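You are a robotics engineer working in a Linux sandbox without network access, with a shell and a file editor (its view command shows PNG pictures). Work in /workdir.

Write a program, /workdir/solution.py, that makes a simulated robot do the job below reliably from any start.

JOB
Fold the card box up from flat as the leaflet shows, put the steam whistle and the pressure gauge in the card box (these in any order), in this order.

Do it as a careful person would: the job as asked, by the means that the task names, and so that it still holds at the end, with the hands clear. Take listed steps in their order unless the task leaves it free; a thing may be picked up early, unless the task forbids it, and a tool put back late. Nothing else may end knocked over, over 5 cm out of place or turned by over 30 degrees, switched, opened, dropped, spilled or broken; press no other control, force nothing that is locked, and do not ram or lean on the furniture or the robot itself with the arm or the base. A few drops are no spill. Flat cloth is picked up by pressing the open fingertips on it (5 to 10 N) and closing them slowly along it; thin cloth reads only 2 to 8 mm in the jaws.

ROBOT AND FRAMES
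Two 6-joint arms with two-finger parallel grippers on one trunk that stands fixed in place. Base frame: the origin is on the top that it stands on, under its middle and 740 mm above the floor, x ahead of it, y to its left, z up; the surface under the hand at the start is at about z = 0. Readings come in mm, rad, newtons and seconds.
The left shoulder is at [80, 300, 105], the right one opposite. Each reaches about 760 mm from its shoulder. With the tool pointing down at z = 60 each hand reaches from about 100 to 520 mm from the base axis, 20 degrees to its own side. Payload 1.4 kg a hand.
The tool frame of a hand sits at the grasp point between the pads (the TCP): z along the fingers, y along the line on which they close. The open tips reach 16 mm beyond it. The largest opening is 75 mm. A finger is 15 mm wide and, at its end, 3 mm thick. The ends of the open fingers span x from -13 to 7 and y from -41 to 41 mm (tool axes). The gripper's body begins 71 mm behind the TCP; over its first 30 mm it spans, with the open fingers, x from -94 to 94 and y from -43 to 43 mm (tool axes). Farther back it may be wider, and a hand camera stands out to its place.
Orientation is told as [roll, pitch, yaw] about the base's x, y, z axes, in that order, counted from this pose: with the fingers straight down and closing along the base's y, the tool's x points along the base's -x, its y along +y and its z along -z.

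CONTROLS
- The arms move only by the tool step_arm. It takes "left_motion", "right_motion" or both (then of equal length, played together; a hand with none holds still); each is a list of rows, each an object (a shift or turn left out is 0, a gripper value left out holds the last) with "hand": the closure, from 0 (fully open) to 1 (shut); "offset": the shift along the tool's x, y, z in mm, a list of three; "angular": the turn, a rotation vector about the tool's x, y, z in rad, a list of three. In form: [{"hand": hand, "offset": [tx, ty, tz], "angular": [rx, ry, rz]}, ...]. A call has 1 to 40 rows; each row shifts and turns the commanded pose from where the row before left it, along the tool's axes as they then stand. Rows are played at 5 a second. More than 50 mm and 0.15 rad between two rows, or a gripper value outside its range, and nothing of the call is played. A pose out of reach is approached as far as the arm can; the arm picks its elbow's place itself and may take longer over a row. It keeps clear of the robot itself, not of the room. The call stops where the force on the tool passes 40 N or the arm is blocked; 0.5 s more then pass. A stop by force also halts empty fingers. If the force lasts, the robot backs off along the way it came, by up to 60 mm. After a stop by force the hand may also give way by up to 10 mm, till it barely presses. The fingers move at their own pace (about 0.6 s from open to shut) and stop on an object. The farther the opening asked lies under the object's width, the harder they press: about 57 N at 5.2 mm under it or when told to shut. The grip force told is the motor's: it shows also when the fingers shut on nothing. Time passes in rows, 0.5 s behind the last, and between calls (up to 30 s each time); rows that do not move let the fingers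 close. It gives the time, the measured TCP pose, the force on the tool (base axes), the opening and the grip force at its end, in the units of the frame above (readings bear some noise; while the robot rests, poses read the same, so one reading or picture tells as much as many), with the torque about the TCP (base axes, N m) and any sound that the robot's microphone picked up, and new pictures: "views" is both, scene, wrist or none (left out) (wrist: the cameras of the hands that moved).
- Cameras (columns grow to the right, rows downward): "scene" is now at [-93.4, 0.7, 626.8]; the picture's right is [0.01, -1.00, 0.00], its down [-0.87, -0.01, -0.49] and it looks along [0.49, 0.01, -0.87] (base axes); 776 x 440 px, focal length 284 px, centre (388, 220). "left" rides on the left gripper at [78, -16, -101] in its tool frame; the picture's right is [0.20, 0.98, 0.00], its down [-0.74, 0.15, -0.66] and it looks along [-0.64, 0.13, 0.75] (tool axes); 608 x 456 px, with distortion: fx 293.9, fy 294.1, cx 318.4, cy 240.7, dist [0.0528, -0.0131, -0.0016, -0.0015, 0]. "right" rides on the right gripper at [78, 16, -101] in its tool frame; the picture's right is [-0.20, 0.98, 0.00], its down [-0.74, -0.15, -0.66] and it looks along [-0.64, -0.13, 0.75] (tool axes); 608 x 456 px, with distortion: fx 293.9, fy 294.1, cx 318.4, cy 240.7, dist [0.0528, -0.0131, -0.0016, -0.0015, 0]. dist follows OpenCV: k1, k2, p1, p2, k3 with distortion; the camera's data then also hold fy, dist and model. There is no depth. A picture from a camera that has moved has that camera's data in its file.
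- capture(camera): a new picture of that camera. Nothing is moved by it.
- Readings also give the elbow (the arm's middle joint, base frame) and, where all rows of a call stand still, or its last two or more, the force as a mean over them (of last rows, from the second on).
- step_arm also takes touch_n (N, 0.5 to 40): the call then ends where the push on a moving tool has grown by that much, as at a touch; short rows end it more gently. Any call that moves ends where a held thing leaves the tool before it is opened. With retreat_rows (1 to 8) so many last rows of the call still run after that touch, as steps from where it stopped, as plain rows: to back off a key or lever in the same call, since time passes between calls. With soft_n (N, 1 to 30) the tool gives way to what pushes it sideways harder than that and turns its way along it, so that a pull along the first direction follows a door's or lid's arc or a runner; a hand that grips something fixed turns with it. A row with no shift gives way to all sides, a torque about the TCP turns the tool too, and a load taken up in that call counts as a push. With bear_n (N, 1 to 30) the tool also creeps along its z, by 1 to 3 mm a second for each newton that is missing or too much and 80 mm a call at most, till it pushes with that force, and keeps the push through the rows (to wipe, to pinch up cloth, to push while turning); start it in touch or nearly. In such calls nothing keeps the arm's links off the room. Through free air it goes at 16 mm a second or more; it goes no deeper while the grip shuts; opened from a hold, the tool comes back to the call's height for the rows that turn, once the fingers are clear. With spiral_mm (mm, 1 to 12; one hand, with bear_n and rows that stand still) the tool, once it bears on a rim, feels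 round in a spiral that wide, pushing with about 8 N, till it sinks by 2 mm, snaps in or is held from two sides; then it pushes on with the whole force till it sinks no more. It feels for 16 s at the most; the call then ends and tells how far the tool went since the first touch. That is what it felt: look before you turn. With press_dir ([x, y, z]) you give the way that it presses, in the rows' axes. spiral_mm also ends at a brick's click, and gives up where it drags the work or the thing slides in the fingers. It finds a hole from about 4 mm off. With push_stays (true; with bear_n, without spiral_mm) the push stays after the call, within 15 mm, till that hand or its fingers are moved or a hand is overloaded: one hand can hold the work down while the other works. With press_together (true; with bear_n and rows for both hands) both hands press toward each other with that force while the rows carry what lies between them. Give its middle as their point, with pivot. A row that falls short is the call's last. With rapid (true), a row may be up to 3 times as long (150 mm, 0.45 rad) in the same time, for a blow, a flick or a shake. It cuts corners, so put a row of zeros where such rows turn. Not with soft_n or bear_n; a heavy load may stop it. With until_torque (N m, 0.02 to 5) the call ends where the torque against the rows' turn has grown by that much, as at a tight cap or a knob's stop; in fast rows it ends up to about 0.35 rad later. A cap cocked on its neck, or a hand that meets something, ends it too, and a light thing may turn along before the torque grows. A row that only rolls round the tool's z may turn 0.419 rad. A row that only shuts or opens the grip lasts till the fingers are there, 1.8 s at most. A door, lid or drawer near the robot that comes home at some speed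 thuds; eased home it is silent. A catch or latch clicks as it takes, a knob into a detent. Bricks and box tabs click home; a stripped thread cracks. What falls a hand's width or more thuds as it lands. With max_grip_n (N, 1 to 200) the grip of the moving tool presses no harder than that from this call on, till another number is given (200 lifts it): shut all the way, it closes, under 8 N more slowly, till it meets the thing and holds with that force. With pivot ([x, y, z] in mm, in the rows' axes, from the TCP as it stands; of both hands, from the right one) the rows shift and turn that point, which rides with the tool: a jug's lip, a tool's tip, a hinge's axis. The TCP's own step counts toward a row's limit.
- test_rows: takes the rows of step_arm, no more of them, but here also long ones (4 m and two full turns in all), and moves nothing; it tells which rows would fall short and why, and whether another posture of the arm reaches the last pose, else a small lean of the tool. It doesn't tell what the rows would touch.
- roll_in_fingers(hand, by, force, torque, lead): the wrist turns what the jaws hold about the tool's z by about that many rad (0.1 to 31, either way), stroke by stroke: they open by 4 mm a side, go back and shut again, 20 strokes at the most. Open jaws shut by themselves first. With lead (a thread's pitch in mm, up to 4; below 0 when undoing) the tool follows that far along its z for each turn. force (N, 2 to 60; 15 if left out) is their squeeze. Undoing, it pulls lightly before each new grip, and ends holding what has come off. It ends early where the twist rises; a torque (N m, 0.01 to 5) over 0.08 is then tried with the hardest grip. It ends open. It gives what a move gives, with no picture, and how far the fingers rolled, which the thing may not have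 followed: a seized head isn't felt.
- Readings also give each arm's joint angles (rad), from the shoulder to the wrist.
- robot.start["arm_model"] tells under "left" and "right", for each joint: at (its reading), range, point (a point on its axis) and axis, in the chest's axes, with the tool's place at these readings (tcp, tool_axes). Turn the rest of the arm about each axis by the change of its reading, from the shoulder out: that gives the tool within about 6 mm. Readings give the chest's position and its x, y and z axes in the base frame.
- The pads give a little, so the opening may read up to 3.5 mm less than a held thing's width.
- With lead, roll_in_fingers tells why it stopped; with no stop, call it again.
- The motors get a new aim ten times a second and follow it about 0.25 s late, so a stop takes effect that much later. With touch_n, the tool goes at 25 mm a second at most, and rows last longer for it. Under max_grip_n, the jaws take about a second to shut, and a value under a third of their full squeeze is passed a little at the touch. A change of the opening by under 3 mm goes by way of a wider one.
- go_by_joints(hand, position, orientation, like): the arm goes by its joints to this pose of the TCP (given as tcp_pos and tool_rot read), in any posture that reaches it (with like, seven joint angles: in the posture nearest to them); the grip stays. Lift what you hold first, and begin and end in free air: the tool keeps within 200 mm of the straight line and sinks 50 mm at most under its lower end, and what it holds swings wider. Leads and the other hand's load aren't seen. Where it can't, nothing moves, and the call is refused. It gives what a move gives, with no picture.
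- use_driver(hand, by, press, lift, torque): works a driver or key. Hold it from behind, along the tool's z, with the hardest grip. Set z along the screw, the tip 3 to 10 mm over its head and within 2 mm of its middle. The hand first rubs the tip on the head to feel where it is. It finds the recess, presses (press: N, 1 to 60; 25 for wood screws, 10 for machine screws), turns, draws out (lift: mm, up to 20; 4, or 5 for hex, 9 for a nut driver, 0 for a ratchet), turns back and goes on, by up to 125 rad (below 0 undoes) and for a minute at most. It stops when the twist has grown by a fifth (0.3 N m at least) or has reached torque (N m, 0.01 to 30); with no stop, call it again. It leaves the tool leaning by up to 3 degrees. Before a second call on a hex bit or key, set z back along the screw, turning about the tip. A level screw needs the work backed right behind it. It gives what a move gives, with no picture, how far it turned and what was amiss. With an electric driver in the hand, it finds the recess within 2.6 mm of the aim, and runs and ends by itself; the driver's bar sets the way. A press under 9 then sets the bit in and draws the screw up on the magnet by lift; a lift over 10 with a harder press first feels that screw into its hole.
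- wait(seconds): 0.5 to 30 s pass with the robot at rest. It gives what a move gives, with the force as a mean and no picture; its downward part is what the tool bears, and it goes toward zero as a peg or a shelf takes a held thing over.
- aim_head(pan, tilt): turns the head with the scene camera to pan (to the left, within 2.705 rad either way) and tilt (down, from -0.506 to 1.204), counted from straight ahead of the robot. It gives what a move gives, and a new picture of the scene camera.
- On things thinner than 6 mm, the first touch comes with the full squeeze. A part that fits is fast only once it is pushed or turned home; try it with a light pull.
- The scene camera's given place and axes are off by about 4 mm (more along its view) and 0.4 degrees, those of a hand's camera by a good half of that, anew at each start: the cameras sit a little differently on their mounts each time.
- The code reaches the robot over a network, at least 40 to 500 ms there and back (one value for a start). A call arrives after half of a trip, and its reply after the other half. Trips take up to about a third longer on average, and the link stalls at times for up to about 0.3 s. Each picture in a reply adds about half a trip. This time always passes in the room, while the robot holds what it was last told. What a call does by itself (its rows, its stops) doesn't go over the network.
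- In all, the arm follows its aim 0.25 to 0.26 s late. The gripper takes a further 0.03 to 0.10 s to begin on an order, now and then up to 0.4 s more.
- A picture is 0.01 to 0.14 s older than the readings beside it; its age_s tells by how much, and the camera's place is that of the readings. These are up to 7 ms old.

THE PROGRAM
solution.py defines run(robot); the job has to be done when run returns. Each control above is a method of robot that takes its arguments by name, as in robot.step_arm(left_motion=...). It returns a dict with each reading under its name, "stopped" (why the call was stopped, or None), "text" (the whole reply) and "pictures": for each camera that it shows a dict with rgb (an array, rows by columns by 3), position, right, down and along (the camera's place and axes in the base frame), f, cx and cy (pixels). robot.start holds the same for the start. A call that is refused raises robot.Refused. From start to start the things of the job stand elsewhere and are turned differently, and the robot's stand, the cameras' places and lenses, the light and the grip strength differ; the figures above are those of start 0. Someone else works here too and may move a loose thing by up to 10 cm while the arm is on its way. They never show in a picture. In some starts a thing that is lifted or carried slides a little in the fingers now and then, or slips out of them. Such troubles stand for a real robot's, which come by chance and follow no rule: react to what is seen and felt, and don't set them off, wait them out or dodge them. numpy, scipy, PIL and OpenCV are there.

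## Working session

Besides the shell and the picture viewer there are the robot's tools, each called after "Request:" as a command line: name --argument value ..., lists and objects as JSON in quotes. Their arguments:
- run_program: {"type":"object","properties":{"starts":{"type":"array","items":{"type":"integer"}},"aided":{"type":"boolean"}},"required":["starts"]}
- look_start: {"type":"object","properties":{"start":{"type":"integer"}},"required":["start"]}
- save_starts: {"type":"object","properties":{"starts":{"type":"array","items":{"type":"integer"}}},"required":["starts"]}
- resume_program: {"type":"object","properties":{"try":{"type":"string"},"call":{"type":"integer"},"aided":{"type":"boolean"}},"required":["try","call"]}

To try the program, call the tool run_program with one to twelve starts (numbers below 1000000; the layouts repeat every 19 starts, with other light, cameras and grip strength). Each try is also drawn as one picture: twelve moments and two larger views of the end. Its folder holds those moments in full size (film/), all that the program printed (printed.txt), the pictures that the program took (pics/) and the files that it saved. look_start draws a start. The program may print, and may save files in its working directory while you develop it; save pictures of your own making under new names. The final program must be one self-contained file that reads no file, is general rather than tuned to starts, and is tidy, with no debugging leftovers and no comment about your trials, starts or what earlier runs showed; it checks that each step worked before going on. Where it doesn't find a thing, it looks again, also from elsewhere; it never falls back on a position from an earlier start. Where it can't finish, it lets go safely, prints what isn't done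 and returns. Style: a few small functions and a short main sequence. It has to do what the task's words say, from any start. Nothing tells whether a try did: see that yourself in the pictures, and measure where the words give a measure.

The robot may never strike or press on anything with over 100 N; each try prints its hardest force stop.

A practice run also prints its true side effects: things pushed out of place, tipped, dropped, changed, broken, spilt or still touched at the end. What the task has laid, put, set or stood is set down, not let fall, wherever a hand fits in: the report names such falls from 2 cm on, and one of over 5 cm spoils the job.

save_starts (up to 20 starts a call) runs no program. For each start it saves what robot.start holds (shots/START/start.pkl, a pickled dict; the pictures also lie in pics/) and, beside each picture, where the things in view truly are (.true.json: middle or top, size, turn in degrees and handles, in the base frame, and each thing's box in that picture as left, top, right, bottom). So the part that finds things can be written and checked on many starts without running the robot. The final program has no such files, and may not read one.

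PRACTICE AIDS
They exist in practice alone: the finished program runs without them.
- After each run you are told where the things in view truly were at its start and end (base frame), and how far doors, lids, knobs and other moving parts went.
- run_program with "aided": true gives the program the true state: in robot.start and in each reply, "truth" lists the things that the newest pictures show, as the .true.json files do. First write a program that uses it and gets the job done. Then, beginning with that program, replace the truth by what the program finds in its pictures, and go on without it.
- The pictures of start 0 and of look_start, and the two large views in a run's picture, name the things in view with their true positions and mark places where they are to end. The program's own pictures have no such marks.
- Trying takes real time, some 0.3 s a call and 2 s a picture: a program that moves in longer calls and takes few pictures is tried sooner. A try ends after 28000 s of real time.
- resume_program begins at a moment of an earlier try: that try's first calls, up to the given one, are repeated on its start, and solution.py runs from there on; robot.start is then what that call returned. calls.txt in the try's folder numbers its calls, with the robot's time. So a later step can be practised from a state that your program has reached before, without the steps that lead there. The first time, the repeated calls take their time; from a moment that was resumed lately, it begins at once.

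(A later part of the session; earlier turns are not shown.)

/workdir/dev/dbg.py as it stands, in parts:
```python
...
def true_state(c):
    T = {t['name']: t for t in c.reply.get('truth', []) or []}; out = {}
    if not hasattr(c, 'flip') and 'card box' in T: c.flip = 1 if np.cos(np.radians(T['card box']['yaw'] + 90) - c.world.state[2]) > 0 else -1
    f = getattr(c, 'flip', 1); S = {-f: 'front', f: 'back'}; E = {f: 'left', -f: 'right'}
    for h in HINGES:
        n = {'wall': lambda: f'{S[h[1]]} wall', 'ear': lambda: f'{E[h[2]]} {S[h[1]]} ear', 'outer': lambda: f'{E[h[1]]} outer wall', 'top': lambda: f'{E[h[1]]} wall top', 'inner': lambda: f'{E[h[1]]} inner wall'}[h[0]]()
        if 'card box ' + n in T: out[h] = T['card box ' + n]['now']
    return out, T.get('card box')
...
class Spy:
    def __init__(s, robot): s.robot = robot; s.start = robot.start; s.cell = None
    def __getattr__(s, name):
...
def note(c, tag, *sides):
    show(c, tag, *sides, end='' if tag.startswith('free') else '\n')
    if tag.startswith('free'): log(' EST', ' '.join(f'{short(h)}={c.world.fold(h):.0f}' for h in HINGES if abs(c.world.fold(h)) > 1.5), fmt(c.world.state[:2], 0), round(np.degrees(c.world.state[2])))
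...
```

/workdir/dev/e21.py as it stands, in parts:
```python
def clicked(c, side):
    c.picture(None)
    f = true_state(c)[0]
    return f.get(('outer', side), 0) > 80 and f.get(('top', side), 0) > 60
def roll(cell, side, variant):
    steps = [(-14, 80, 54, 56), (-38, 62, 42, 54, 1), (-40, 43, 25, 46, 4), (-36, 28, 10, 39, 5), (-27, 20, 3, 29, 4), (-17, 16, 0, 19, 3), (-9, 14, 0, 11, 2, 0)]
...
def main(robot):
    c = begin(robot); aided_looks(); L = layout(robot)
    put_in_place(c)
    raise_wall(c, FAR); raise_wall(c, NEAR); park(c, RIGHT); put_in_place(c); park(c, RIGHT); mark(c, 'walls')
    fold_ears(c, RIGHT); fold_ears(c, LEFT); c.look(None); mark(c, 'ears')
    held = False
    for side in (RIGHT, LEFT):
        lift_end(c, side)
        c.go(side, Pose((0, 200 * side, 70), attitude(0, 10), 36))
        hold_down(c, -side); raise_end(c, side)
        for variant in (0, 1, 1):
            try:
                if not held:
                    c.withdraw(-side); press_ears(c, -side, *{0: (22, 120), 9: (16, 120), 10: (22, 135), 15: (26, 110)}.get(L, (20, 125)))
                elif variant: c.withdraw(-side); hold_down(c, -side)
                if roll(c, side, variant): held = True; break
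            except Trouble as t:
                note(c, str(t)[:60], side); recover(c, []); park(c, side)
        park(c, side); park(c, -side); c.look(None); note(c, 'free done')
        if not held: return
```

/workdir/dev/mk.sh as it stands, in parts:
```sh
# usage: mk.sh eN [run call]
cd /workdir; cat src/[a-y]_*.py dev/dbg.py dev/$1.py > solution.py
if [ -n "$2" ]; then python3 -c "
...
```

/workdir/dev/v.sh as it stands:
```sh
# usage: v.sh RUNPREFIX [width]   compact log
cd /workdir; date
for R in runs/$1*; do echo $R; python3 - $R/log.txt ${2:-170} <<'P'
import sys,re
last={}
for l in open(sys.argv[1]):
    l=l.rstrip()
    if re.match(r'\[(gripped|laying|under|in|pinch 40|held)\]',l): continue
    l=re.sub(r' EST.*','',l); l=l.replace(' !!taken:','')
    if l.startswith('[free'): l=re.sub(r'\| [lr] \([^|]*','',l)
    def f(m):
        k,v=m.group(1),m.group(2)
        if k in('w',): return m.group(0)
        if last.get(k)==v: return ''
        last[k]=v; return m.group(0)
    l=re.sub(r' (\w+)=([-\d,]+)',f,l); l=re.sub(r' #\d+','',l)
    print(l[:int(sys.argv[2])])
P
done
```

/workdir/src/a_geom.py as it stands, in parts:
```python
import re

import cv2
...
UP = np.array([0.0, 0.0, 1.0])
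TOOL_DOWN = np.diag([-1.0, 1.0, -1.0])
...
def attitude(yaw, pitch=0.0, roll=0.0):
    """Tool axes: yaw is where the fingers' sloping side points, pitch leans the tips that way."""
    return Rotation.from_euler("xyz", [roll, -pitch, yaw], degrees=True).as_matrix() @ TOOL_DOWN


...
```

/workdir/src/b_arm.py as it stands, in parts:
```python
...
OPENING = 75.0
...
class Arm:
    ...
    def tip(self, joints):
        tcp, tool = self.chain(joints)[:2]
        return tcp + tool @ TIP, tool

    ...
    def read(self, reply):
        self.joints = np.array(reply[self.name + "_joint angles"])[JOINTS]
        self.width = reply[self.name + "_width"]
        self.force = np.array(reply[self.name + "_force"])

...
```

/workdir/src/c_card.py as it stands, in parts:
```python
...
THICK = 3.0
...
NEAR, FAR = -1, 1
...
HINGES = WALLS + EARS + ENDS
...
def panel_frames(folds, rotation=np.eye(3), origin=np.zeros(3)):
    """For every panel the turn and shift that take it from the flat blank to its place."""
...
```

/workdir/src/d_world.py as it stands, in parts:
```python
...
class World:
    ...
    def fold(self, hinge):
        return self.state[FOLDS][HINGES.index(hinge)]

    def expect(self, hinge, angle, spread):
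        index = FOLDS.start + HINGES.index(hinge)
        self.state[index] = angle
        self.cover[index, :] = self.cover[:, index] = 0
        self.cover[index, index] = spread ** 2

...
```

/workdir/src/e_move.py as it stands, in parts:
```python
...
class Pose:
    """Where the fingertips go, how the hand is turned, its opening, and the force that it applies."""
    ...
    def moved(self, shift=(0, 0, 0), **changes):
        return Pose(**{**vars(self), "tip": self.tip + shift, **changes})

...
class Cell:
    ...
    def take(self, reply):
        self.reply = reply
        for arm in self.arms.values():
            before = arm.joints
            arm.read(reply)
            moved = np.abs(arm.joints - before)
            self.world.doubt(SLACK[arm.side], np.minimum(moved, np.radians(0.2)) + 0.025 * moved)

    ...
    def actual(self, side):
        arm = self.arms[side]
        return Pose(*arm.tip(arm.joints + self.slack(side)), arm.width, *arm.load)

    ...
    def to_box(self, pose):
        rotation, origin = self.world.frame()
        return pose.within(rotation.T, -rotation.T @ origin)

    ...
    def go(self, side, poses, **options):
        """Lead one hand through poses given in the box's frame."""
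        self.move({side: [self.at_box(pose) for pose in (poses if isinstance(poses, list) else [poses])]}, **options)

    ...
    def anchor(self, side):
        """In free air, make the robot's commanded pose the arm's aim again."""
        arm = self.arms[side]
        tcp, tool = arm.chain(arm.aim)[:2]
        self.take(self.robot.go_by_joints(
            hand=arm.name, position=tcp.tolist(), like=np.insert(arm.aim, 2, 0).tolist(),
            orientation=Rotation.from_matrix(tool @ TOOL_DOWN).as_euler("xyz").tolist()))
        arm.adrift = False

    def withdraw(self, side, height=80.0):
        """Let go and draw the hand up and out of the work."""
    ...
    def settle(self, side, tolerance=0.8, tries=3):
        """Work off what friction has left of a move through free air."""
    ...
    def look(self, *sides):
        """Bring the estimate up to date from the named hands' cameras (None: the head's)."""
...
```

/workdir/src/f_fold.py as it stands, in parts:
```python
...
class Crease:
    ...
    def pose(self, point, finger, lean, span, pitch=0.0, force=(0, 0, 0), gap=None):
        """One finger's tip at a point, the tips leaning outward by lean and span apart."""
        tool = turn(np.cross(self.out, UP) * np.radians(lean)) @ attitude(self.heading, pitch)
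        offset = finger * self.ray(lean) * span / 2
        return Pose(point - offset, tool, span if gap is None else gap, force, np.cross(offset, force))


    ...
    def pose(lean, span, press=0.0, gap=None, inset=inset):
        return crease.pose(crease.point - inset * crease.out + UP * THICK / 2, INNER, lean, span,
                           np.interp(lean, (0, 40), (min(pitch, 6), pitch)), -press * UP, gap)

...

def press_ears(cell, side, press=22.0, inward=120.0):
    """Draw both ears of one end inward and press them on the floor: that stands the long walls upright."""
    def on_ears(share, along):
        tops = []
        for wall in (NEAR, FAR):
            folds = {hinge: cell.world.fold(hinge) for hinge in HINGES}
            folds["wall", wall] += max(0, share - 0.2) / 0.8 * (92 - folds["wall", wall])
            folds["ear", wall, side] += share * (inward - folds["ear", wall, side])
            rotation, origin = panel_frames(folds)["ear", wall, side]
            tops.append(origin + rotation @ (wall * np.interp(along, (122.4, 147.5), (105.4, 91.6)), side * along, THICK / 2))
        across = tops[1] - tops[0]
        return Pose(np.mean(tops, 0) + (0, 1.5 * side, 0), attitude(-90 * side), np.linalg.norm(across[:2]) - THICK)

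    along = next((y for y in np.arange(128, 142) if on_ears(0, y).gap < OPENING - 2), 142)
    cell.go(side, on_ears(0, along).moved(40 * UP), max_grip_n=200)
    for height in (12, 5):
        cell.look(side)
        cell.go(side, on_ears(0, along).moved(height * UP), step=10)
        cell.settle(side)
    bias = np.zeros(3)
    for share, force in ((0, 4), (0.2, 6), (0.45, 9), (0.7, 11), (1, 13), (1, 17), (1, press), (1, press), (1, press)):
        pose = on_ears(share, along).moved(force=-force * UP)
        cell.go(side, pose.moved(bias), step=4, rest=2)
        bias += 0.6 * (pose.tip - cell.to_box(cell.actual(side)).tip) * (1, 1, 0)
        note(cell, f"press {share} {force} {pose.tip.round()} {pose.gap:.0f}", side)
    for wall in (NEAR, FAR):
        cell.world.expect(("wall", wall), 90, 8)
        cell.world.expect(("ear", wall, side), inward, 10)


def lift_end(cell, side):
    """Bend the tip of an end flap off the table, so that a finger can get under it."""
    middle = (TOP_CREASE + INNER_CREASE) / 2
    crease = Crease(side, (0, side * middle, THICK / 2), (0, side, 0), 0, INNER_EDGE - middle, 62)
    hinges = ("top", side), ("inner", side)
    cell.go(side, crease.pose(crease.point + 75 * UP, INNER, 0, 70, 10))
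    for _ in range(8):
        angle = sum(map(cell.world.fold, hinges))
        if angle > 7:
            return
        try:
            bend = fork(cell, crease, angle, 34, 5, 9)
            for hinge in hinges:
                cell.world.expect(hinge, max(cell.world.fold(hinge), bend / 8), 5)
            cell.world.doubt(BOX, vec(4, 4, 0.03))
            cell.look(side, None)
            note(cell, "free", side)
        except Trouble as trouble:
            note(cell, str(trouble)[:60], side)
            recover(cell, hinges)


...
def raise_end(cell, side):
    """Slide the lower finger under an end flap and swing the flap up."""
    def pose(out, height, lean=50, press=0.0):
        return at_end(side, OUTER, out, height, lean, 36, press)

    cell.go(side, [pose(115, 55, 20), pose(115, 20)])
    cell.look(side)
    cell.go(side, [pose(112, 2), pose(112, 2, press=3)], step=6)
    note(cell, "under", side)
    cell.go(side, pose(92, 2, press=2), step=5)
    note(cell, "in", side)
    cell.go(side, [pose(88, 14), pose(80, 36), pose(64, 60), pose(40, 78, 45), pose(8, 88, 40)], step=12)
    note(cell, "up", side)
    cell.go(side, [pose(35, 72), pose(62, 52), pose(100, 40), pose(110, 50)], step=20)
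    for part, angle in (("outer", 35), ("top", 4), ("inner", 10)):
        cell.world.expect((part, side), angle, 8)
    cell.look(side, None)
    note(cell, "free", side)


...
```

```bash
cd /workdir; sh dev/v.sh 036 | awk '/^runs/{p=0;print} /MARK ears/{p=1} p||/EXC/' | grep -v -e '^.rolled' -e '^.ear' -e '^.up' -e '^.pinch' -e 'look failed' | head -230
```

```text
runs/036_start0
MARK ears 182
[free] 298s | F=70 efr=81 ir=10 box=262,7,2,-93,0
[free] 317s | enr=80 efr=80 or=34 ir=13
[press 0 4 [-3. 99. 54.] 73] 335s | l (-5,99,53) e(-2,-1,-1) F(0,1,4) w=72 | N=64 enl=78 box=261,8,2,-93,0
[press 0.2 6 [-3. 93. 54.] 71] 336s | l (-2,95,51) e(-0,2,-3) F(0,2,4) w=72 | N=68 enl=83
[press 0.45 9 [-2. 86. 50.] 57] 338s | l (-3,88,49) e(-1,4,-1) F(-0,2,9) w=57 | N=71 enl=90 efl=89 box=262,7,2,-93,0
[press 0.7 11 [-1. 78. 44.] 47] 339s | l (-2,65,42) e(-2,-10,-2) F(-1,-1,9) w=47 | N=81 F=81 enl=120 efl=118
[press 1 13 [ 0. 70. 38.] 41] 341s | l (-2,60,35) e(-4,-15,-3) F(-0,-3,14) w=41 | N=90 F=89 enl=129 efl=126 enr=82 efr=81 or=22
[press 1 17 [ 0. 70. 38.] 41] 342s | l (-2,59,35) e(-5,-21,-3) F(-1,-4,15) w=40 | F=90 enl=130 efl=127 enr=81 efr=80 or=14 box=262,8,2,-93,0
[press 1 22 [ 0. 70. 38.] 41] 343s | l (-2,59,33) e(-6,-27,-4) F(-1,-4,20) w=40 | N=92 F=91 enl=132 efl=128 or=6
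[press 1 22 [ 0. 70. 38.] 41] 345s | l (-1,59,33) e(-6,-33,-5) F(-2,-4,19) w=40 | F=92 efl=129
[press 1 22 [ 0. 70. 38.] 41] 346s | l (-2,60,33) e(-7,-39,-5) F(-4,-4,20) w=40 | efl=130 enr=80
[(-14, 80)] 351s | r (-11,-96,56) e(-3,-0,-1) F(-0,-0,0) w=56 |
[(-38, 62)] 353s | r (-11,-78,39) e(-3,-3,-5) F(-1,-2,0) w=54 | enr=84
[(-40, 43)] 355s | r (-11,-83,22) e(-3,-9,-11) F(-0,-1,-1) w=46 | enr=80
[(-36, 28)] 356s | r (-9,-84,14) e(-1,-8,-10) F(-1,-1,0) w=39 | enr=82
[(-27, 20)] 358s | r (-3,-92,15) e(5,-12,-4) F(-1,-3,1) w=29 | N=91 efl=129 enr=80 box=263,11,2,-93,0 !!the right forearm lean:
[(-17, 16)] 359s | r (-2,-93,15) e(6,-7,-1) F(-1,-2,0) w=19 | enl=131 efl=128 enr=81 box=264,11,2,-93,0 !!the right forearm lean:
[(-9, 14)] 360s | r (-3,-89,16) e(5,1,2) F(1,6,7) w=3 | enl=132 enr=88 efr=87 or=10 box=264,15,2,-93,0 !!the right forearm lean:
[shut] 362s | r (-3,-89,16) e(5,1,2) F(2,6,7) w=3 | l (1,67,34) e(-5,-32,-4) F(-3,-3,13) w=40 | efr=88 !!the right forearm lean:
[open] 364s | r (-3,-90,15) e(5,1,1) F(2,0,0) w=26 | N=92 enl=133 efl=129 enr=87 efr=87 box=265,16,2,-93,0 !!the right forearm lean:
[free] 368s |
[press 0 4 [-3. 98. 54.] 86] 383s | l (-5,97,53) e(-2,-1,-1) F(1,-1,5) w=75 | N=64 F=70 enl=80 efl=81 enr=80 efr=80 or=11 box=265,9,2,-92,0
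[press 0.2 6 [-3. 92. 54.] 85] 384s | l (-4,95,52) e(-2,2,-2) F(1,1,5) w=75 | N=65 enl=82
[press 0.45 9 [-2. 86. 51.] 71] 386s | l (-2,89,51) e(-1,3,-0) F(1,2,8) w=71 | N=69 enl=89 efl=85
[press 0.7 11 [-1. 80. 47.] 60] 388s | l (-2,78,48) e(-2,1,1) F(-1,1,9) w=59 | N=74 F=75 enl=103 efl=99
[press 1 13 [ 0. 72. 41.] 51] 389s | l (-1,58,38) e(-3,-14,-3) F(-1,-1,10) w=51 | N=88 F=91 enl=132 efl=131 or=10
[press 1 17 [ 0. 72. 41.] 51] 391s | l (-1,58,38) e(-3,-23,-4) F(-3,-2,16) w=51 | F=92 efl=132 or=6
[press 1 22 [ 0. 72. 41.] 51] 392s | l (-1,58,37) e(-3,-31,-4) F(-3,-5,18) w=51 | N=89 efl=133
[press 1 22 [ 0. 72. 41.] 51] 394s | l (7,73,33) e(3,-24,-8) F(2,-2,12) w=51 | N=92 F=72 enl=114 efl=134 box=262,11,2,-92,0
[press 1 22 [ 0. 72. 41.] 51] 395s | l (7,75,33) e(7,-22,-8) F(3,-1,16) w=51 | F=68 enl=110 efl=130 box=262,11,1,-92,0
[(-14, 80)] 400s | r (-11,-95,57) e(-3,1,-0) F(0,0,1) w=56 | enl=109
[(-38, 62)] 402s | r (-11,-80,41) e(-3,-4,-3) F(-1,-2,0) w=54 | F=67 enl=107 efl=128 box=262,11,2,-92,0
[(-40, 43)] 404s | r (-11,-80,24) e(-3,-6,-9) F(-1,-1,-0) w=46 | efl=129 box=261,14,1,-92,0
[(-36, 28)] 406s | r (-10,-81,16) e(-2,-5,-8) F(-2,-1,-0) w=39 |
[(-27, 20)] 407s | r (-7,-86,14) e(1,-5,-5) F(-1,-2,0) w=29 | enl=106 !!the right forearm lean:
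[(-17, 16)] 408s | r (-6,-92,14) e(2,-6,-2) F(-1,-2,1) w=19 | F=66 enl=105 efl=128 box=261,14,1,-91,0 !!the right forearm lean:
[(-9, 14)] 409s | r (-6,-95,13) e(2,-5,-1) F(-1,2,6) w=2 | enr=82 box=261,14,2,-91,0 !!the right forearm lean:
[shut] 411s | r (-6,-95,13) e(2,-5,-1) F(-1,3,4) w=2 | l (5,82,33) e(6,-15,-8) F(3,-1,16) w=51 | enr=83
[a pose was out of reach] 412s | r (-5,-95,14) e(0,0,0) F(-2,-1,3) w=2 | enl=100 efl=125 !!right hand out of reac:row 3 (row 3: the arm would meet the oth !!the right for
[free recovered] 418s | N=67 enl=80 efl=81 enr=82 or=11 box=252,21,2,-88,0
[press 0 4 [ 0. 98. 54.] 72] 435s | l (1,97,52) e(0,-1,-2) F(-0,0,3) w=71 | enr=80
[press 0.2 6 [ 1. 93. 54.] 71] 436s | l (-3,95,52) e(-3,1,-2) F(-2,1,5) w=71 | N=66 F=69
[press 0.45 9 [ 0. 85. 50.] 57] 438s | l (-3,87,49) e(-5,2,-0) F(-1,1,8) w=57 | N=69 F=70 enl=89 efl=90 box=253,21,2,-88,0
[press 0.7 11 [ 0. 78. 44.] 47] 440s | l (-2,79,47) e(-6,3,2) F(-1,1,12) w=46 | N=72 F=73 enl=97 efl=98
[press 1 13 [ 0. 70. 38.] 41] 441s | l (1,54,34) e(-4,-14,-4) F(-2,-1,10) w=41 | N=90 F=91 enl=129 efl=133 or=7
[press 1 17 [ 0. 70. 38.] 41] 443s | l (1,54,33) e(-3,-23,-4) F(-2,-4,15) w=40 | N=91 F=92 efl=134 or=2
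[press 1 22 [ 0. 70. 38.] 41] 444s | l (2,54,32) e(-2,-32,-5) F(-3,-4,18) w=40 | N=92 enl=130 efl=135
[press 1 22 [ 0. 70. 38.] 41] 446s | l (10,70,31) e(7,-25,-7) F(1,-2,18) w=40 | F=72 enl=110 efl=131 box=253,21,1,-88,0
[press 1 22 [ 0. 70. 38.] 41] 447s | l (9,70,32) e(12,-25,-6) F(3,-2,17) w=40 | F=70 enl=108 efl=129
[(-14, 80)] 453s | r (-9,-96,58) e(-1,-0,0) F(-0,-1,1) w=56 | enl=107
[(-38, 62)] 455s | r (-8,-77,40) e(-0,-2,-4) F(-1,-1,-1) w=54 |
[(-40, 43)] 457s | r (-10,-82,22) e(-2,-8,-11) F(-1,-0,0) w=46 | box=251,23,1,-88,0
[(-36, 28)] 459s | r (-7,-82,15) e(1,-6,-10) F(-1,-1,-0) w=39 |
[(-27, 20)] 460s | r (-6,-83,12) e(2,-2,-7) F(-1,-1,0) w=28 |
[(-17, 16)] 461s | r (-6,-88,12) e(2,-2,-4) F(-0,-2,-0) w=19 | F=69 enl=106 box=251,24,1,-88,0
[(-9, 14)] 463s | r (-6,-93,11) e(2,-4,-3) F(0,2,2) w=3 | box=250,25,1,-88,0
[shut] 464s | r (-6,-93,11) e(2,-4,-3) F(0,0,2) w=3 | l (6,75,32) e(9,-20,-6) F(3,-1,18) w=40 | box=250,25,2,-88,0
[a pose was out of reach] 466s | r (-5,-88,13) e(0,0,0) F(-2,-3,2) w=2 | enl=103 efl=127 enr=86 efr=86 or=10 box=251,26,2,-87,0 !!right hand out of reac:row 4 (row 4: the
[free recovered] 472s | N=69 enl=80 efl=82 enr=80 efr=80 box=244,30,2,-85,0
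[free done] 481s | N=68 enr=70 box=245,28,2,-85,0
runs/036_start10
MARK ears 205
[free] 323s | F=68 ir=8 box=265,-5,2,86,0
[free] 342s | or=31 ir=11
[press 0 4 [-2. 98. 54.] 72] 356s | l (-1,98,54) e(0,-0,-0) F(3,-0,6) w=73 | N=66
[press 0.2 6 [-2. 90. 54.] 71] 358s | l (-1,95,53) e(1,5,-1) F(1,2,5) w=73 | N=67 enl=84
[press 0.45 9 [-1. 79. 50.] 59] 360s | l (-2,77,49) e(-0,0,-0) F(-0,1,9) w=58 | N=73 F=71 enl=108 efl=102
[press 0.7 11 [-1. 70. 44.] 53] 361s | l (-3,58,39) e(-2,-10,-5) F(-1,0,6) w=53 | N=88 F=85 enl=138 efl=128 enr=82 or=29
[press 1 13 [ 0. 60. 37.] 54] 363s | l (-6,56,33) e(-7,-9,-5) F(-2,-0,11) w=53 | N=75 F=92 enl=145 efl=133 enr=80 efr=88 or=27
[press 1 17 [ 0. 60. 37.] 54] 364s | l (-6,57,32) e(-10,-11,-5) F(-4,-2,14) w=53 | N=73 enl=144
[press 1 22 [ 0. 60. 37.] 54] 366s | l (-7,58,32) e(-15,-12,-6) F(-4,-2,19) w=53 | N=72 enl=143 efl=132
[press 1 22 [ 0. 60. 37.] 54] 367s | l (-6,58,32) e(-18,-13,-5) F(-6,-3,20) w=53 | N=70 enl=142
[press 1 22 [ 0. 60. 37.] 54] 368s | l (-6,59,33) e(-21,-12,-5) F(-5,-3,20) w=53 | enl=141
[a pose was out of reach] 370s | r (-10,-204,45) e(0,0,0) F(1,1,0) w=40 | box=265,-5,2,85,0 !!right hand out of reac:row 3 (row 3: the arm would meet the rob
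[free recovered] 377s | N=62 F=60 enl=86 efl=82 efr=79 ir=10 box=292,-20,2,97,0
[press 0 4 [ 1. 96. 56.] 71] 389s | l (-1,99,55) e(-2,3,-1) F(0,-0,3) w=71 | N=61 F=61 enl=85 efl=79
[press 0.2 6 [ 1. 88. 56.] 71] 391s | l (-4,94,54) e(-6,8,-2) F(-2,2,4) w=71 | F=63 enl=88 efl=82
[press 0.45 9 [ 0. 77. 50.] 56] 392s | l (-4,75,49) e(-7,4,-1) F(-2,0,7) w=56 | N=68 F=72 enl=113 efl=105 box=293,-20,2,97,0
[press 0.7 11 [-0. 67. 43.] 49] 394s | l (-3,56,35) e(-9,-7,-8) F(-1,1,6) w=48 | N=87 F=89 enl=142 efl=129 efr=82 or=26 box=294,-19,2,96,0
[press 1 13 [ 0. 57. 35.] 48] 396s | l (-2,55,33) e(-10,-4,-2) F(-3,-0,13) w=48 | N=72 F=91 enl=138 efl=132 efr=81 or=14
[press 1 17 [ 0. 57. 35.] 48] 397s | l (-3,55,32) e(-12,-5,-3) F(-5,-2,16) w=48 | N=69 F=92 or=2
[press 1 22 [ 0. 57. 35.] 48] 398s | l (-3,55,31) e(-14,-7,-4) F(-5,-3,21) w=48 |
[press 1 22 [ 0. 57. 35.] 48] 399s | l (-3,55,31) e(-15,-8,-4) F(-4,-3,21) w=48 |
[press 1 22 [ 0. 57. 35.] 48] 401s | l (-2,55,31) e(-16,-9,-4) F(-5,-3,22) w=48 | N=68 enl=137
[(-14, 80)] 407s | r (-9,-97,56) e(-1,-1,-1) F(1,-1,0) w=56 |
[(-38, 62)] 408s | r (-11,-78,40) e(-3,-3,-4) F(1,-1,-0) w=55 |
[a pose was out of reach] 410s | r (-11,-81,26) e(0,0,0) F(0,-0,-1) w=46 | !!right hand out of reac:row 4 (row 4: the arm would meet the oth
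[free recovered] 415s | N=60 F=65 enl=139 efl=158 efr=79 or=11 box=289,5,55,99,24
[press 0 4 [-3. 89. 57.] 68] 433s | l (-4,90,54) e(-1,1,-3) F(0,0,4) w=68 | N=62 F=63 enl=83 efl=99 enr=63 or=17 box=333,27,2,137,0
[press 0.2 6 [-2. 81. 56.] 69] 434s | l (-2,85,54) e(0,4,-3) F(1,1,2) w=68 | N=64 enl=88 efl=105
[press 0.45 9 [-1. 72. 50.] 54] 436s | l (3,65,44) e(3,-4,-6) F(0,0,4) w=54 | N=76 F=74 enl=110 efl=133
[press 0.7 11 [ 0. 64. 42.] 46] 438s | l (-1,63,26) e(1,-2,-16) F(1,-1,1) w=46 | N=70 enl=86 efl=135 or=16 box=333,33,2,137,0
[press 1 13 [ 0. 55. 33.] 44] 439s | l (-1,60,9) e(0,3,-25) F(1,1,0) w=44 | F=72 efl=99 box=336,38,2,135,0
[press 1 17 [ 0. 55. 33.] 44] 441s | l (0,61,2) e(1,7,-31) F(-0,0,1) w=45 |
[press 1 22 [ 0. 55. 33.] 44] 442s | l (-0,61,1) e(1,11,-32) F(-0,2,5) w=44 |
[press 1 22 [ 0. 55. 33.] 44] 443s | l (-0,60,1) e(1,14,-32) F(-1,2,4) w=44 |
[press 1 22 [ 0. 55. 33.] 44] 444s | l (-0,60,1) e(1,17,-32) F(-0,3,6) w=44 |
[a pose is out of the right arm's reach] 444s | r (-245,-201,110) e(1,-1,-0) F(0,-2,-1) w=69 |
[free recovered] 448s | box=336,39,2,135,0
[free done] 452s |
runs/036_start12
MARK ears 187
[free] 340s | N=70 F=71 efr=82 ir=12 box=268,16,2,-86,0
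[free] 363s | enr=80 efr=82 or=34 ir=14
[press 0 4 [ -1. 101.  52.] 72] 383s | l (-1,100,52) e(0,-2,-0) F(-1,1,2) w=71 |
[press 0.2 6 [-1. 94. 53.] 70] 384s | l (-3,98,52) e(-2,2,-1) F(-1,2,5) w=70 | enl=74 box=269,16,2,-86,0
[press 0.45 9 [-0. 86. 49.] 58] 386s | l (-1,84,51) e(-2,-1,2) F(-1,2,9) w=58 | N=71 F=72 enl=90 efl=97
[press 0.7 11 [ 0. 77. 44.] 51] 388s | l (3,58,42) e(2,-20,-2) F(-1,-0,8) w=51 | N=86 F=86 enl=121 efl=135
[press 1 13 [ 0. 67. 39.] 49] 390s | l (-2,66,31) e(-2,-14,-8) F(-0,-1,7) w=48 | N=74 F=92 enl=73 efl=126 efr=88 or=32 box=279,20,2,-86,0
[press 1 17 [ 0. 67. 39.] 49] 391s | l (-1,65,31) e(-3,-16,-8) F(-3,-2,12) w=48 | efl=127
[press 1 20 [ 0. 67. 39.] 49] 392s | l (1,61,30) e(-1,-21,-9) F(-2,-2,15) w=48 | efl=132
[press 1 20 [ 0. 67. 39.] 49] 394s | l (-3,75,12) e(-4,-11,-27) F(1,-0,0) w=48 | F=71 efl=81 efr=82 box=285,23,2,-87,0
[press 1 20 [ 0. 67. 39.] 49] 395s | l (-2,71,7) e(-6,-11,-32) F(-1,2,0) w=48 |
[(-14, 80)] 400s | r (-10,-98,57) e(-2,-2,0) F(0,-2,0) w=56 | N=73 enl=72 efl=80 efr=81 or=63 tr=4 ir=18 box=275,60,2,-86,0
[(-38, 62)] 402s | r (-8,-78,40) e(0,-3,-4) F(-1,-1,0) w=54 | or=45 tr=2 ir=16 box=269,107,2,-85,0
[(-40, 43)] 404s | r (-9,-81,23) e(-1,-7,-10) F(-1,-2,0) w=46 | or=35 ir=15 box=265,126,2,-85,0
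[a pose was out of reach] 406s | r (-8,-82,16) e(0,0,0) F(-2,-1,1) w=39 | enr=79 efr=80 box=263,134,2,-85,0 !!right hand out of reac:row 4 (row 4: the arm would meet the 
EXC Refused('it found no way there; nothing moved') [('run', 1035), ('main', 1100), ('recover', 792), ('withdraw', 631), ('anchor', 617), ('call', 1003), ('call', 67), ('
runs/036_start15
MARK ears 186
[free] 323s | F=69 efr=82 ir=10 box=266,8,2,88,0
[free] 344s | enr=79 or=34 ir=12
[press 0 4 [-2. 96. 54.] 73] 362s | l (-4,97,53) e(-3,1,-1) F(0,-0,3) w=73 | box=266,9,2,88,0
[press 0.2 6 [-2. 92. 54.] 73] 363s | l (-4,94,51) e(-4,2,-2) F(1,1,4) w=73 | N=65 enl=88
[press 0.45 9 [-1. 87. 50.] 59] 365s | l (-3,91,48) e(-4,5,-2) F(0,2,8) w=58 | N=72 enl=93 efl=84 box=266,8,2,88,0
[press 0.7 11 [-1. 83. 45.] 47] 366s | l (-3,85,45) e(-6,6,0) F(-1,1,9) w=46 | N=76 F=73 enl=99 efl=89
[press 1 13 [ 0. 77. 38.] 37] 368s | l (-3,62,33) e(-9,-10,-5) F(-0,-2,8) w=37 | N=91 F=86 enl=134 efl=116 enr=86 or=32
[press 1 17 [ 0. 77. 38.] 37] 370s | l (-5,62,33) e(-12,-19,-5) F(-0,-4,14) w=36 | N=92 F=88 enl=135 efl=117 enr=88
[press 1 26 [ 0. 77. 38.] 37] 371s | l (-8,64,30) e(-18,-26,-9) F(-1,-5,21) w=36 | F=90 enl=136 efl=118 or=21
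[press 1 26 [ 0. 77. 38.] 37] 373s | l (-8,64,30) e(-23,-33,-8) F(-2,-7,20) w=36 | F=91 enl=137 or=14
[press 1 26 [ 0. 77. 38.] 37] 375s | l (-9,65,29) e(-29,-39,-9) F(-3,-7,21) w=36 | F=92 enl=136 enr=83 or=8 box=266,9,2,88,0
[(-14, 80)] 380s | r (-8,-99,55) e(-0,-3,-2) F(-0,-4,2) w=56 | enl=141 efl=116 enr=88 efr=88 or=36 box=269,31,2,86,0
[(-38, 62)] 382s | r (-9,-80,37) e(-1,-4,-7) F(-1,-1,-2) w=54 | or=38 box=269,32,2,86,0
[(-40, 43)] 384s | r (-9,-84,21) e(-1,-10,-13) F(-0,-1,-0) w=46 | efl=115 or=43 tr=2 ir=13 box=269,32,1,86,0
[(-36, 28)] 386s | r (-7,-82,16) e(1,-6,-8) F(-1,-1,-0) w=39 | enl=143 efl=114 or=53 tr=5 ir=17 box=269,32,2,86,0
[stopped in row 4 (right hand): the held ] 387s | r (-5,-79,20) e(3,2,0) F(0,-0,0) w=32 | N=71 enl=130 efl=100 enr=79 efr=89 or=62 ir=16
[(-27, 20)] 388s | r (-6,-79,19) e(2,2,-0) F(-0,-2,2) w=29 | enl=129 efl=99 box=269,32,1,86,0
[stopped in row 3 (right hand): the held ] 389s | r (-4,-74,23) e(4,12,7) F(1,-0,-0) w=22 | N=70 enl=128 efl=96 enr=82 or=72 tr=2 ir=10 box=269,31,2,86,0
[stopped in row 1 (right hand): the held ] 390s | l (-11,105,32) e(-31,-0,-7) F(0,-0,1) w=37 | r (-4,-71,24) e(4,15,8) F(1,-1,-0) w=20 | efl=97 or=73 box=269,34,2,87,0 !!
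[a pose was out of reach] 391s | r (-4,-72,22) e(0,0,0) F(1,-1,0) w=19 | enr=83 ir=9 box=269,34,1,87,0 !!left hand out of reach:row 1 (row 1: the arm would meet the oth !
[free recovered] 398s | N=61 F=69 enl=86 efl=82 enr=79 efr=69 or=48 ir=13 box=262,54,18,87,6
[press 0 4 [-4. 96. 54.] 72] 416s | l (-3,94,53) e(1,-2,-1) F(2,-1,5) w=71 | N=63 enl=87 or=38 ir=12 box=263,61,2,88,0
[press 0.2 6 [-4. 92. 54.] 72] 417s | l (-4,92,52) e(0,-1,-2) F(2,1,6) w=75 | N=65 efl=81 box=260,61,2,88,0
[press 0.45 9 [-3. 87. 50.] 57] 419s | l (-4,90,49) e(-2,2,-1) F(1,2,9) w=56 | N=68 F=68 enl=88
[press 0.7 11 [-1. 82. 45.] 44] 420s | l (-5,89,46) e(-4,8,1) F(-1,3,12) w=43 | N=71 F=72 efl=82
[press 1 13 [ 0. 76. 37.] 33] 422s | l (-5,85,42) e(-8,14,5) F(0,2,15) w=32 | N=75 F=75 enl=91 efl=85
[press 1 17 [ 0. 76. 37.] 33] 424s | l (-5,81,41) e(-11,15,4) F(1,1,19) w=31 | F=76 enl=95 efl=89
[press 1 26 [ 0. 76. 37.] 33] 426s | l (-7,80,37) e(-16,18,0) F(1,-1,26) w=31 | N=76 F=77 enl=97 efl=90 or=37
[press 1 26 [ 0. 76. 37.] 33] 427s | l (-6,81,38) e(-19,21,1) F(1,-2,27) w=31 | N=75 F=78 efr=70 or=36
[press 1 26 [ 0. 76. 37.] 33] 428s | l (-6,81,38) e(-23,24,1) F(-0,-0,26) w=31 |
[(-14, 80)] 435s | r (-9,-98,58) e(-1,-2,0) F(-2,-2,0) w=56 | enl=98 efl=91 enr=91 efr=92 or=91 tr=8 ir=20 box=259,61,2,88,0
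[(-38, 62)] 437s | r (-9,-79,44) e(-1,-4,0) F(-1,-3,2) w=54 | enl=99 efl=92 enr=108 efr=117 or=94 tr=44 ir=28
[(-40, 43)] 439s | r (-9,-79,40) e(-1,-5,7) F(-1,-4,6) w=46 | N=76 F=79 enl=100 efl=93 enr=102 efr=106 or=93 tr=48 ir=49
[a pose was out of reach] 440s | r (-8,-77,38) e(0,0,0) F(-2,-4,6) w=39 | enl=102 efl=94 enr=99 efr=103 tr=42 ir=65 !!right hand out of reac:row 2 (row 2: the arm would m
[free recovered] 447s | N=71 F=69 enl=86 efl=82 enr=79 efr=82 or=56 tr=12 ir=63 box=260,77,2,88,0
[press 0 4 [ 1. 96. 53.] 72] 469s | l (-1,95,51) e(-2,-0,-1) F(-1,0,3) w=72 | efl=81 efr=76 or=40 tr=11 ir=48 box=265,-64,2,94,0
[press 0.2 6 [ 1. 92. 53.] 71] 470s | l (-3,96,50) e(-5,4,-2) F(0,2,3) w=72 | N=70 F=71 enl=85 efl=78
[press 0.45 9 [ 1. 87. 49.] 59] 472s | l (-4,95,47) e(-8,10,-2) F(0,2,8) w=59 | N=74 F=74 enl=86
[press 0.7 11 [ 0. 83. 45.] 49] 473s | l (-4,94,44) e(-10,17,-1) F(1,2,12) w=48 | N=78 F=76 enl=88
[press 1 13 [ 0. 77. 39.] 40] 475s | l (-3,91,41) e(-12,26,2) F(0,2,14) w=40 | N=81 F=78 enl=89 efl=80
[press 1 17 [ 0. 77. 39.] 40] 477s | l (-3,90,40) e(-14,33,1) F(1,3,17) w=40 | F=79 enl=91 efl=81
[press 1 26 [ 0. 77. 39.] 40] 479s | l (-3,91,38) e(-16,42,-1) F(2,1,25) w=39 | N=82 F=80 enl=89 efl=79
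[press 1 26 [ 0. 77. 39.] 40] 480s | l (-2,105,30) e(-17,65,-9) F(3,2,20) w=40 | N=92 F=70 enl=63 efl=57 enr=88 efr=81 ol=2 or=41 box=260,-70,5,93,2
[press 1 26 [ 0. 77. 39.] 40] 482s | l (1,99,26) e(-15,75,-13) F(4,4,16) w=40 | F=69 efl=59 box=259,-70,2,93,1
[a pose was out of reach] 488s | r (-9,-130,61) e(0,0,0) F(0,-2,0) w=55 | enl=64 efl=60 or=52 tr=15 ir=56 box=259,-71,2,93,1 !!right hand out of reac:row 1 (row 1: the ar
[free recovered] 496s | N=71 F=63 enl=83 efl=64 enr=79 efr=82 tr=18 ir=62 box=249,-89,2,95,0
[free done] 503s |
runs/036_start9
MARK ears 193
[free] 316s | F=69 ir=3 box=261,-3,2,-91,0
[free] 335s | F=74 efr=79 ir=13 box=263,6,2,-89,0
[free] 355s | efr=79 or=31 tr=2 ir=15
[press 0 4 [-4. 99. 53.] 73] 373s | l (-3,101,53) e(2,1,0) F(1,-1,3) w=73 | N=66 enl=76
[press 0.2 6 [-4. 93. 53.] 72] 374s | l (-3,99,52) e(2,7,-1) F(1,1,4) w=73 | N=67
[press 0.45 9 [-3. 86. 49.] 59] 376s | l (-4,90,49) e(1,9,-0) F(0,3,7) w=58 | N=72 F=72 enl=82 efl=88 box=261,5,2,-88,0
[press 0.7 11 [-1. 79. 45.] 50] 378s | l (-3,76,46) e(-0,4,1) F(-1,1,10) w=50 | N=76 F=75 enl=98 efl=104
[press 1 13 [ 0. 70. 39.] 45] 379s | l (-0,57,36) e(0,-8,-3) F(-1,0,11) w=45 | N=89 F=90 enl=123 efl=133 efr=82 or=22
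[press 1 17 [ 0. 70. 39.] 45] 381s | l (0,58,35) e(0,-15,-3) F(0,-4,15) w=45 | N=90 efl=134 or=17
[press 1 16 [ 0. 70. 39.] 45] 382s | l (0,59,36) e(1,-22,-3) F(-1,-5,13) w=44 | efr=83
[press 1 16 [ 0. 70. 39.] 45] 384s | l (0,60,35) e(0,-27,-4) F(-2,-5,14) w=44 | F=91 enl=122 efl=135
[press 1 16 [ 0. 70. 39.] 45] 385s | l (9,87,35) e(9,-7,-4) F(2,0,10) w=45 | N=92 F=73 enl=88 efl=123 efr=79 or=7 box=263,8,2,-87,0
[(-14, 80)] 390s | r (-9,-98,58) e(-1,-2,1) F(2,-2,0) w=56 | N=90 enl=74 efl=114 enr=84 ol=4 or=31 box=262,8,9,-87,4
[(-38, 62)] 392s | r (-10,-80,41) e(-2,-5,-3) F(-1,0,-1) w=54 | N=69 F=84 enl=71 efl=122 enr=81 ol=2 or=39 ir=14 box=264,15,5,-88,2
[(-40, 43)] 394s | r (-12,-86,23) e(-4,-12,-10) F(-1,-2,-0) w=46 | F=83 efl=124 or=41 tr=3 ir=17 box=264,18,4,-88,1
[(-36, 28)] 395s | r (-10,-87,16) e(-2,-11,-8) F(-1,-1,-1) w=39 | F=82 efl=127 enr=80 or=48 tr=4 ir=19 box=265,26,2,-88,1
[(-27, 20)] 397s | r (-10,-86,16) e(-2,-6,-3) F(-1,-2,0) w=29 | F=80 efl=123 enr=78 efr=80 or=53 tr=8 ir=25 box=268,25,2,-89,0
[(-17, 16)] 398s | r (-6,-83,19) e(2,3,3) F(-1,-1,3) w=19 | N=68 F=75 efl=112 or=63 tr=6 ir=18 box=271,25,2,-89,0
[(-9, 14)] 399s | r (-0,-77,25) e(8,13,11) F(1,3,8) w=5 | N=64 F=77 efl=101 enr=88 efr=89 or=88 tr=-2 ir=9 box=274,17,3,-89,1
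[shut] 401s | r (-0,-77,25) e(8,13,11) F(1,2,8) w=5 | l (-7,98,21) e(-7,5,-17) F(-1,-0,2) w=45 | box=274,17,4,-89,1
[open] 404s | r (-4,-86,21) e(4,5,7) F(1,1,2) w=26 | F=74 efl=82 enr=72 efr=79 or=56 tr=4 ir=18 box=272,32,2,-89,0
[free] 407s | efl=81 enr=69 or=43 ir=14 box=267,40,2,-89,0
[press 0 4 [ -5. 101.  53.] 83] 423s | l (-6,100,52) e(-1,-1,-1) F(2,0,4) w=75 |
[press 0.2 6 [-5. 95. 53.] 81] 424s | l (-5,99,52) e(-1,3,-2) F(1,2,4) w=75 | N=66 enl=70 box=266,40,2,-89,0
[press 0.45 9 [-3. 88. 50.] 68] 426s | l (-4,92,50) e(-2,6,-0) F(-0,2,8) w=68 | N=70 F=72 enl=76 efl=85 box=266,39,2,-88,0
[press 0.7 11 [-1. 80. 46.] 58] 428s | l (-3,82,48) e(-3,7,1) F(-1,1,11) w=57 | N=74 F=75 enl=88 efl=97 enr=70
[press 1 13 [ 0. 72. 41.] 51] 429s | l (-0,58,37) e(-3,-9,-4) F(-1,-1,9) w=51 | N=91 F=91 enl=126 efl=135 enr=87 efr=87 or=42
[press 1 17 [ 0. 72. 41.] 51] 431s | l (1,57,36) e(-2,-18,-5) F(1,-2,15) w=51 | N=92 F=92 enl=128 efl=137 enr=88 efr=88
[press 1 16 [ 0. 72. 41.] 51] 433s | l (7,72,36) e(4,-13,-5) F(2,-2,11) w=51 | F=74 enl=106 efl=132 efr=79 box=266,39,1,-88,0
[press 1 16 [ 0. 72. 41.] 51] 434s | l (7,74,37) e(9,-12,-5) F(3,-1,13) w=51 | F=72 enl=101 efl=129
[press 1 16 [ 0. 72. 41.] 51] 435s | l (7,74,38) e(13,-11,-3) F(5,-0,13) w=51 | F=71 enl=100 efl=127
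[(-14, 80)] 440s | r (-10,-95,61) e(-2,1,4) F(1,-2,2) w=56 | enl=99 enr=90 efr=90 or=90 tr=7 ir=22
[(-38, 62)] 442s | r (-10,-76,47) e(-2,-1,3) F(-2,-3,2) w=54 | efr=97 tr=42 ir=35
[(-40, 43)] 444s | r (-10,-74,41) e(-2,0,8) F(-1,-2,6) w=46 | efr=94 tr=30 ir=72
[(-36, 28)] 446s | r (-10,-71,40) e(-2,5,15) F(-1,-2,10) w=39 | F=72 efr=93 tr=23 ir=89
[a pose was out of reach] 447s | r (-10,-73,38) e(0,0,0) F(-1,-3,12) w=33 | F=73 efr=89 or=89 tr=17 ir=103 !!right hand out of reac:row 2 (row 2: the arm would meet the o
EXC Refused('it found no way there; nothing moved') [('run', 1035), ('main', 1100), ('recover', 792), ('withdraw', 631), ('anchor', 617), ('call', 1003), ('call', 67), ('
```

```bash
cd /workdir; python3 - <<'P'
s=open('src/f_fold.py').read()
a=s.index('def press_ears'); b=s.index('def lift_end')
s=s[:a]+'''def press_ears(cell, side, press=20.0, inward=120.0, lean=20.0):
    """Draw both ears of one end inward and press them on the floor: that stands the long walls upright."""
    def on_ears(share, along):
        tops = []
        for wall in (NEAR, FAR):
            folds = {hinge: cell.world.fold(hinge) for hinge in HINGES}
            folds["wall", wall] += max(0, share - 0.2) / 0.8 * (92 - folds["wall", wall])
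            folds["ear", wall, side] += share * (inward - folds["ear", wall, side])
            rotation, origin = panel_frames(folds)["ear", wall, side]
            tops.append(origin + rotation @ (wall * np.interp(along, (122.4, 147.5), (105.4, 91.6)), side * along, THICK / 2))
        return Pose(np.mean(tops, 0) - (0, 1.0 * side, 0), attitude(-90 * side, lean), min(tops[1][0] - tops[0][0] - THICK, OPENING),
                    -np.interp(share, (0, 0.25, 1), (4, 8, 13)) * UP)

    along = next((y for y in np.arange(128, 136) if on_ears(0, y).gap < OPENING), 136)
    above = on_ears(0, along).moved(force=(0, 0, 0))
    cell.go(side, above.moved(40 * UP), max_grip_n=200)
    for height in (14, 6):
        cell.look(side)
        cell.go(side, on_ears(0, along).moved(height * UP, force=(0, 0, 0)), step=10)
        cell.settle(side)
    cell.go(side, on_ears(0, along), step=4)
    behind = 0.0
    for shares in np.linspace(0, 1, 9)[1:].reshape(4, 2):
        poses = [on_ears(share, along) for share in shares]
        cell.go(side, [pose.moved((0, -side * behind, 0)) for pose in poses], step=3, rest=2)
        here = cell.to_box(cell.actual(side))
        behind = max(0.0, behind + 0.6 * side * (here.tip[1] - poses[-1].tip[1]))
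        note(cell, f"press {shares[-1]}", side)
    cell.go(side, poses[-1].moved(here.tip - poses[-1].tip, force=(0, -2 * side, -press)), step=4, rest=2)
    note(cell, "pressed", side)
    for wall in (NEAR, FAR):
        cell.world.expect(("wall", wall), 90, 8)
        cell.world.expect(("ear", wall, side), inward + 10, 10)


'''+s[b:]
s=s.replace('''pose(40, 78, 45), pose(8, 88, 40)], step=12)
    note(cell, "up", side)
    cell.go(side, [pose(35, 72), pose(62, 52), pose(100, 40), pose(110, 50)], step=20)
    for part, angle in (("outer", 35), ("top", 4), ("inner", 10)):''','''pose(40, 78, 45), pose(8, 86, 40),
                   pose(-14, 80, 40), pose(-30, 68, 40)], step=12)
    note(cell, "raised", side)
    cell.go(side, [pose(-10, 80, 40), pose(20, 76, 45), pose(50, 62), pose(85, 45), pose(115, 40)], step=20)
    for part, angle in (("outer", 48), ("top", 14), ("inner", 16)):''')
open('src/f_fold.py','w').write(s)
s=open('src/e_move.py').read()
s=s.replace('''        self.take(self.robot.go_by_joints(
            hand=arm.name, position=tcp.tolist(), like=np.insert(arm.aim, 2, 0).tolist(),
            orientation=Rotation.from_matrix(tool @ TOOL_DOWN).as_euler("xyz").tolist()))
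        arm.adrift = False
''','''        with contextlib.suppress(self.robot.Refused):
            self.take(self.robot.go_by_joints(
                hand=arm.name, position=tcp.tolist(), like=np.insert(arm.aim, 2, 0).tolist(),
                orientation=Rotation.from_matrix(tool @ TOOL_DOWN).as_euler("xyz").tolist()))
            arm.adrift = False
''')
open('src/e_move.py','w').write(s)
s=open('src/a_geom.py').read().replace('import re\n','import contextlib\nimport re\n',1); open('src/a_geom.py','w').write(s)
s=open('dev/dbg.py').read().replace("s.start = robot.start; s.cell = None","s.start = robot.start; s.cell = None; s.Refused = robot.Refused"); open('dev/dbg.py','w').write(s)
s=open('dev/e21.py').read()
s=s.replace("*{0: (22, 120), 9: (16, 120), 10: (22, 135), 15: (26, 110)}.get(L, (20, 125)))","*{0: (20, 120, 20), 9: (16, 115, 25), 10: (20, 120, 15)}.get(L, (20, 120, 20)))")
s=s.replace("                elif variant: c.withdraw","                    f = true_state(c)[0]\n                    if min(f.get(('wall', w), 90) for w in (1, -1)) < 85: continue\n                elif variant: c.withdraw")
s=s.replace("for variant in (0, 1, 1):","for variant in (0, 1, 1, 1):").replace("c.withdraw(-side); press_ears(c, -side,","c.withdraw(-side); c.look(None, -side); press_ears(c, -side,")
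open('dev/e21.py','w').write(s)
P
sh dev/mk.sh e21; python3 dev/dry.py 0
cat > dev/w.sh <<'P'
# usage: w.sh RUN FROM-PATTERN [extra grep -v pattern]
cd /workdir; sh dev/v.sh $1 ${4:-150} | awk -v pat="$2" '/^runs/{p=0;print} $0~pat{p=1} p||/EXC/' | grep -v -E -e '^.(rolled|ear|up|pinch)' -e 'look failed' -e "${3:-^XXX}" | sed 's/ | / /g; s/\.0\b//g'
P
```

```text
163 lines; 402 calls

[free done] 402s #402 |  EST N=90 F=90 enl=130 efl=130 enr=86 efr=86 or=48 tr=14 ir=16 (257,0) 0
```

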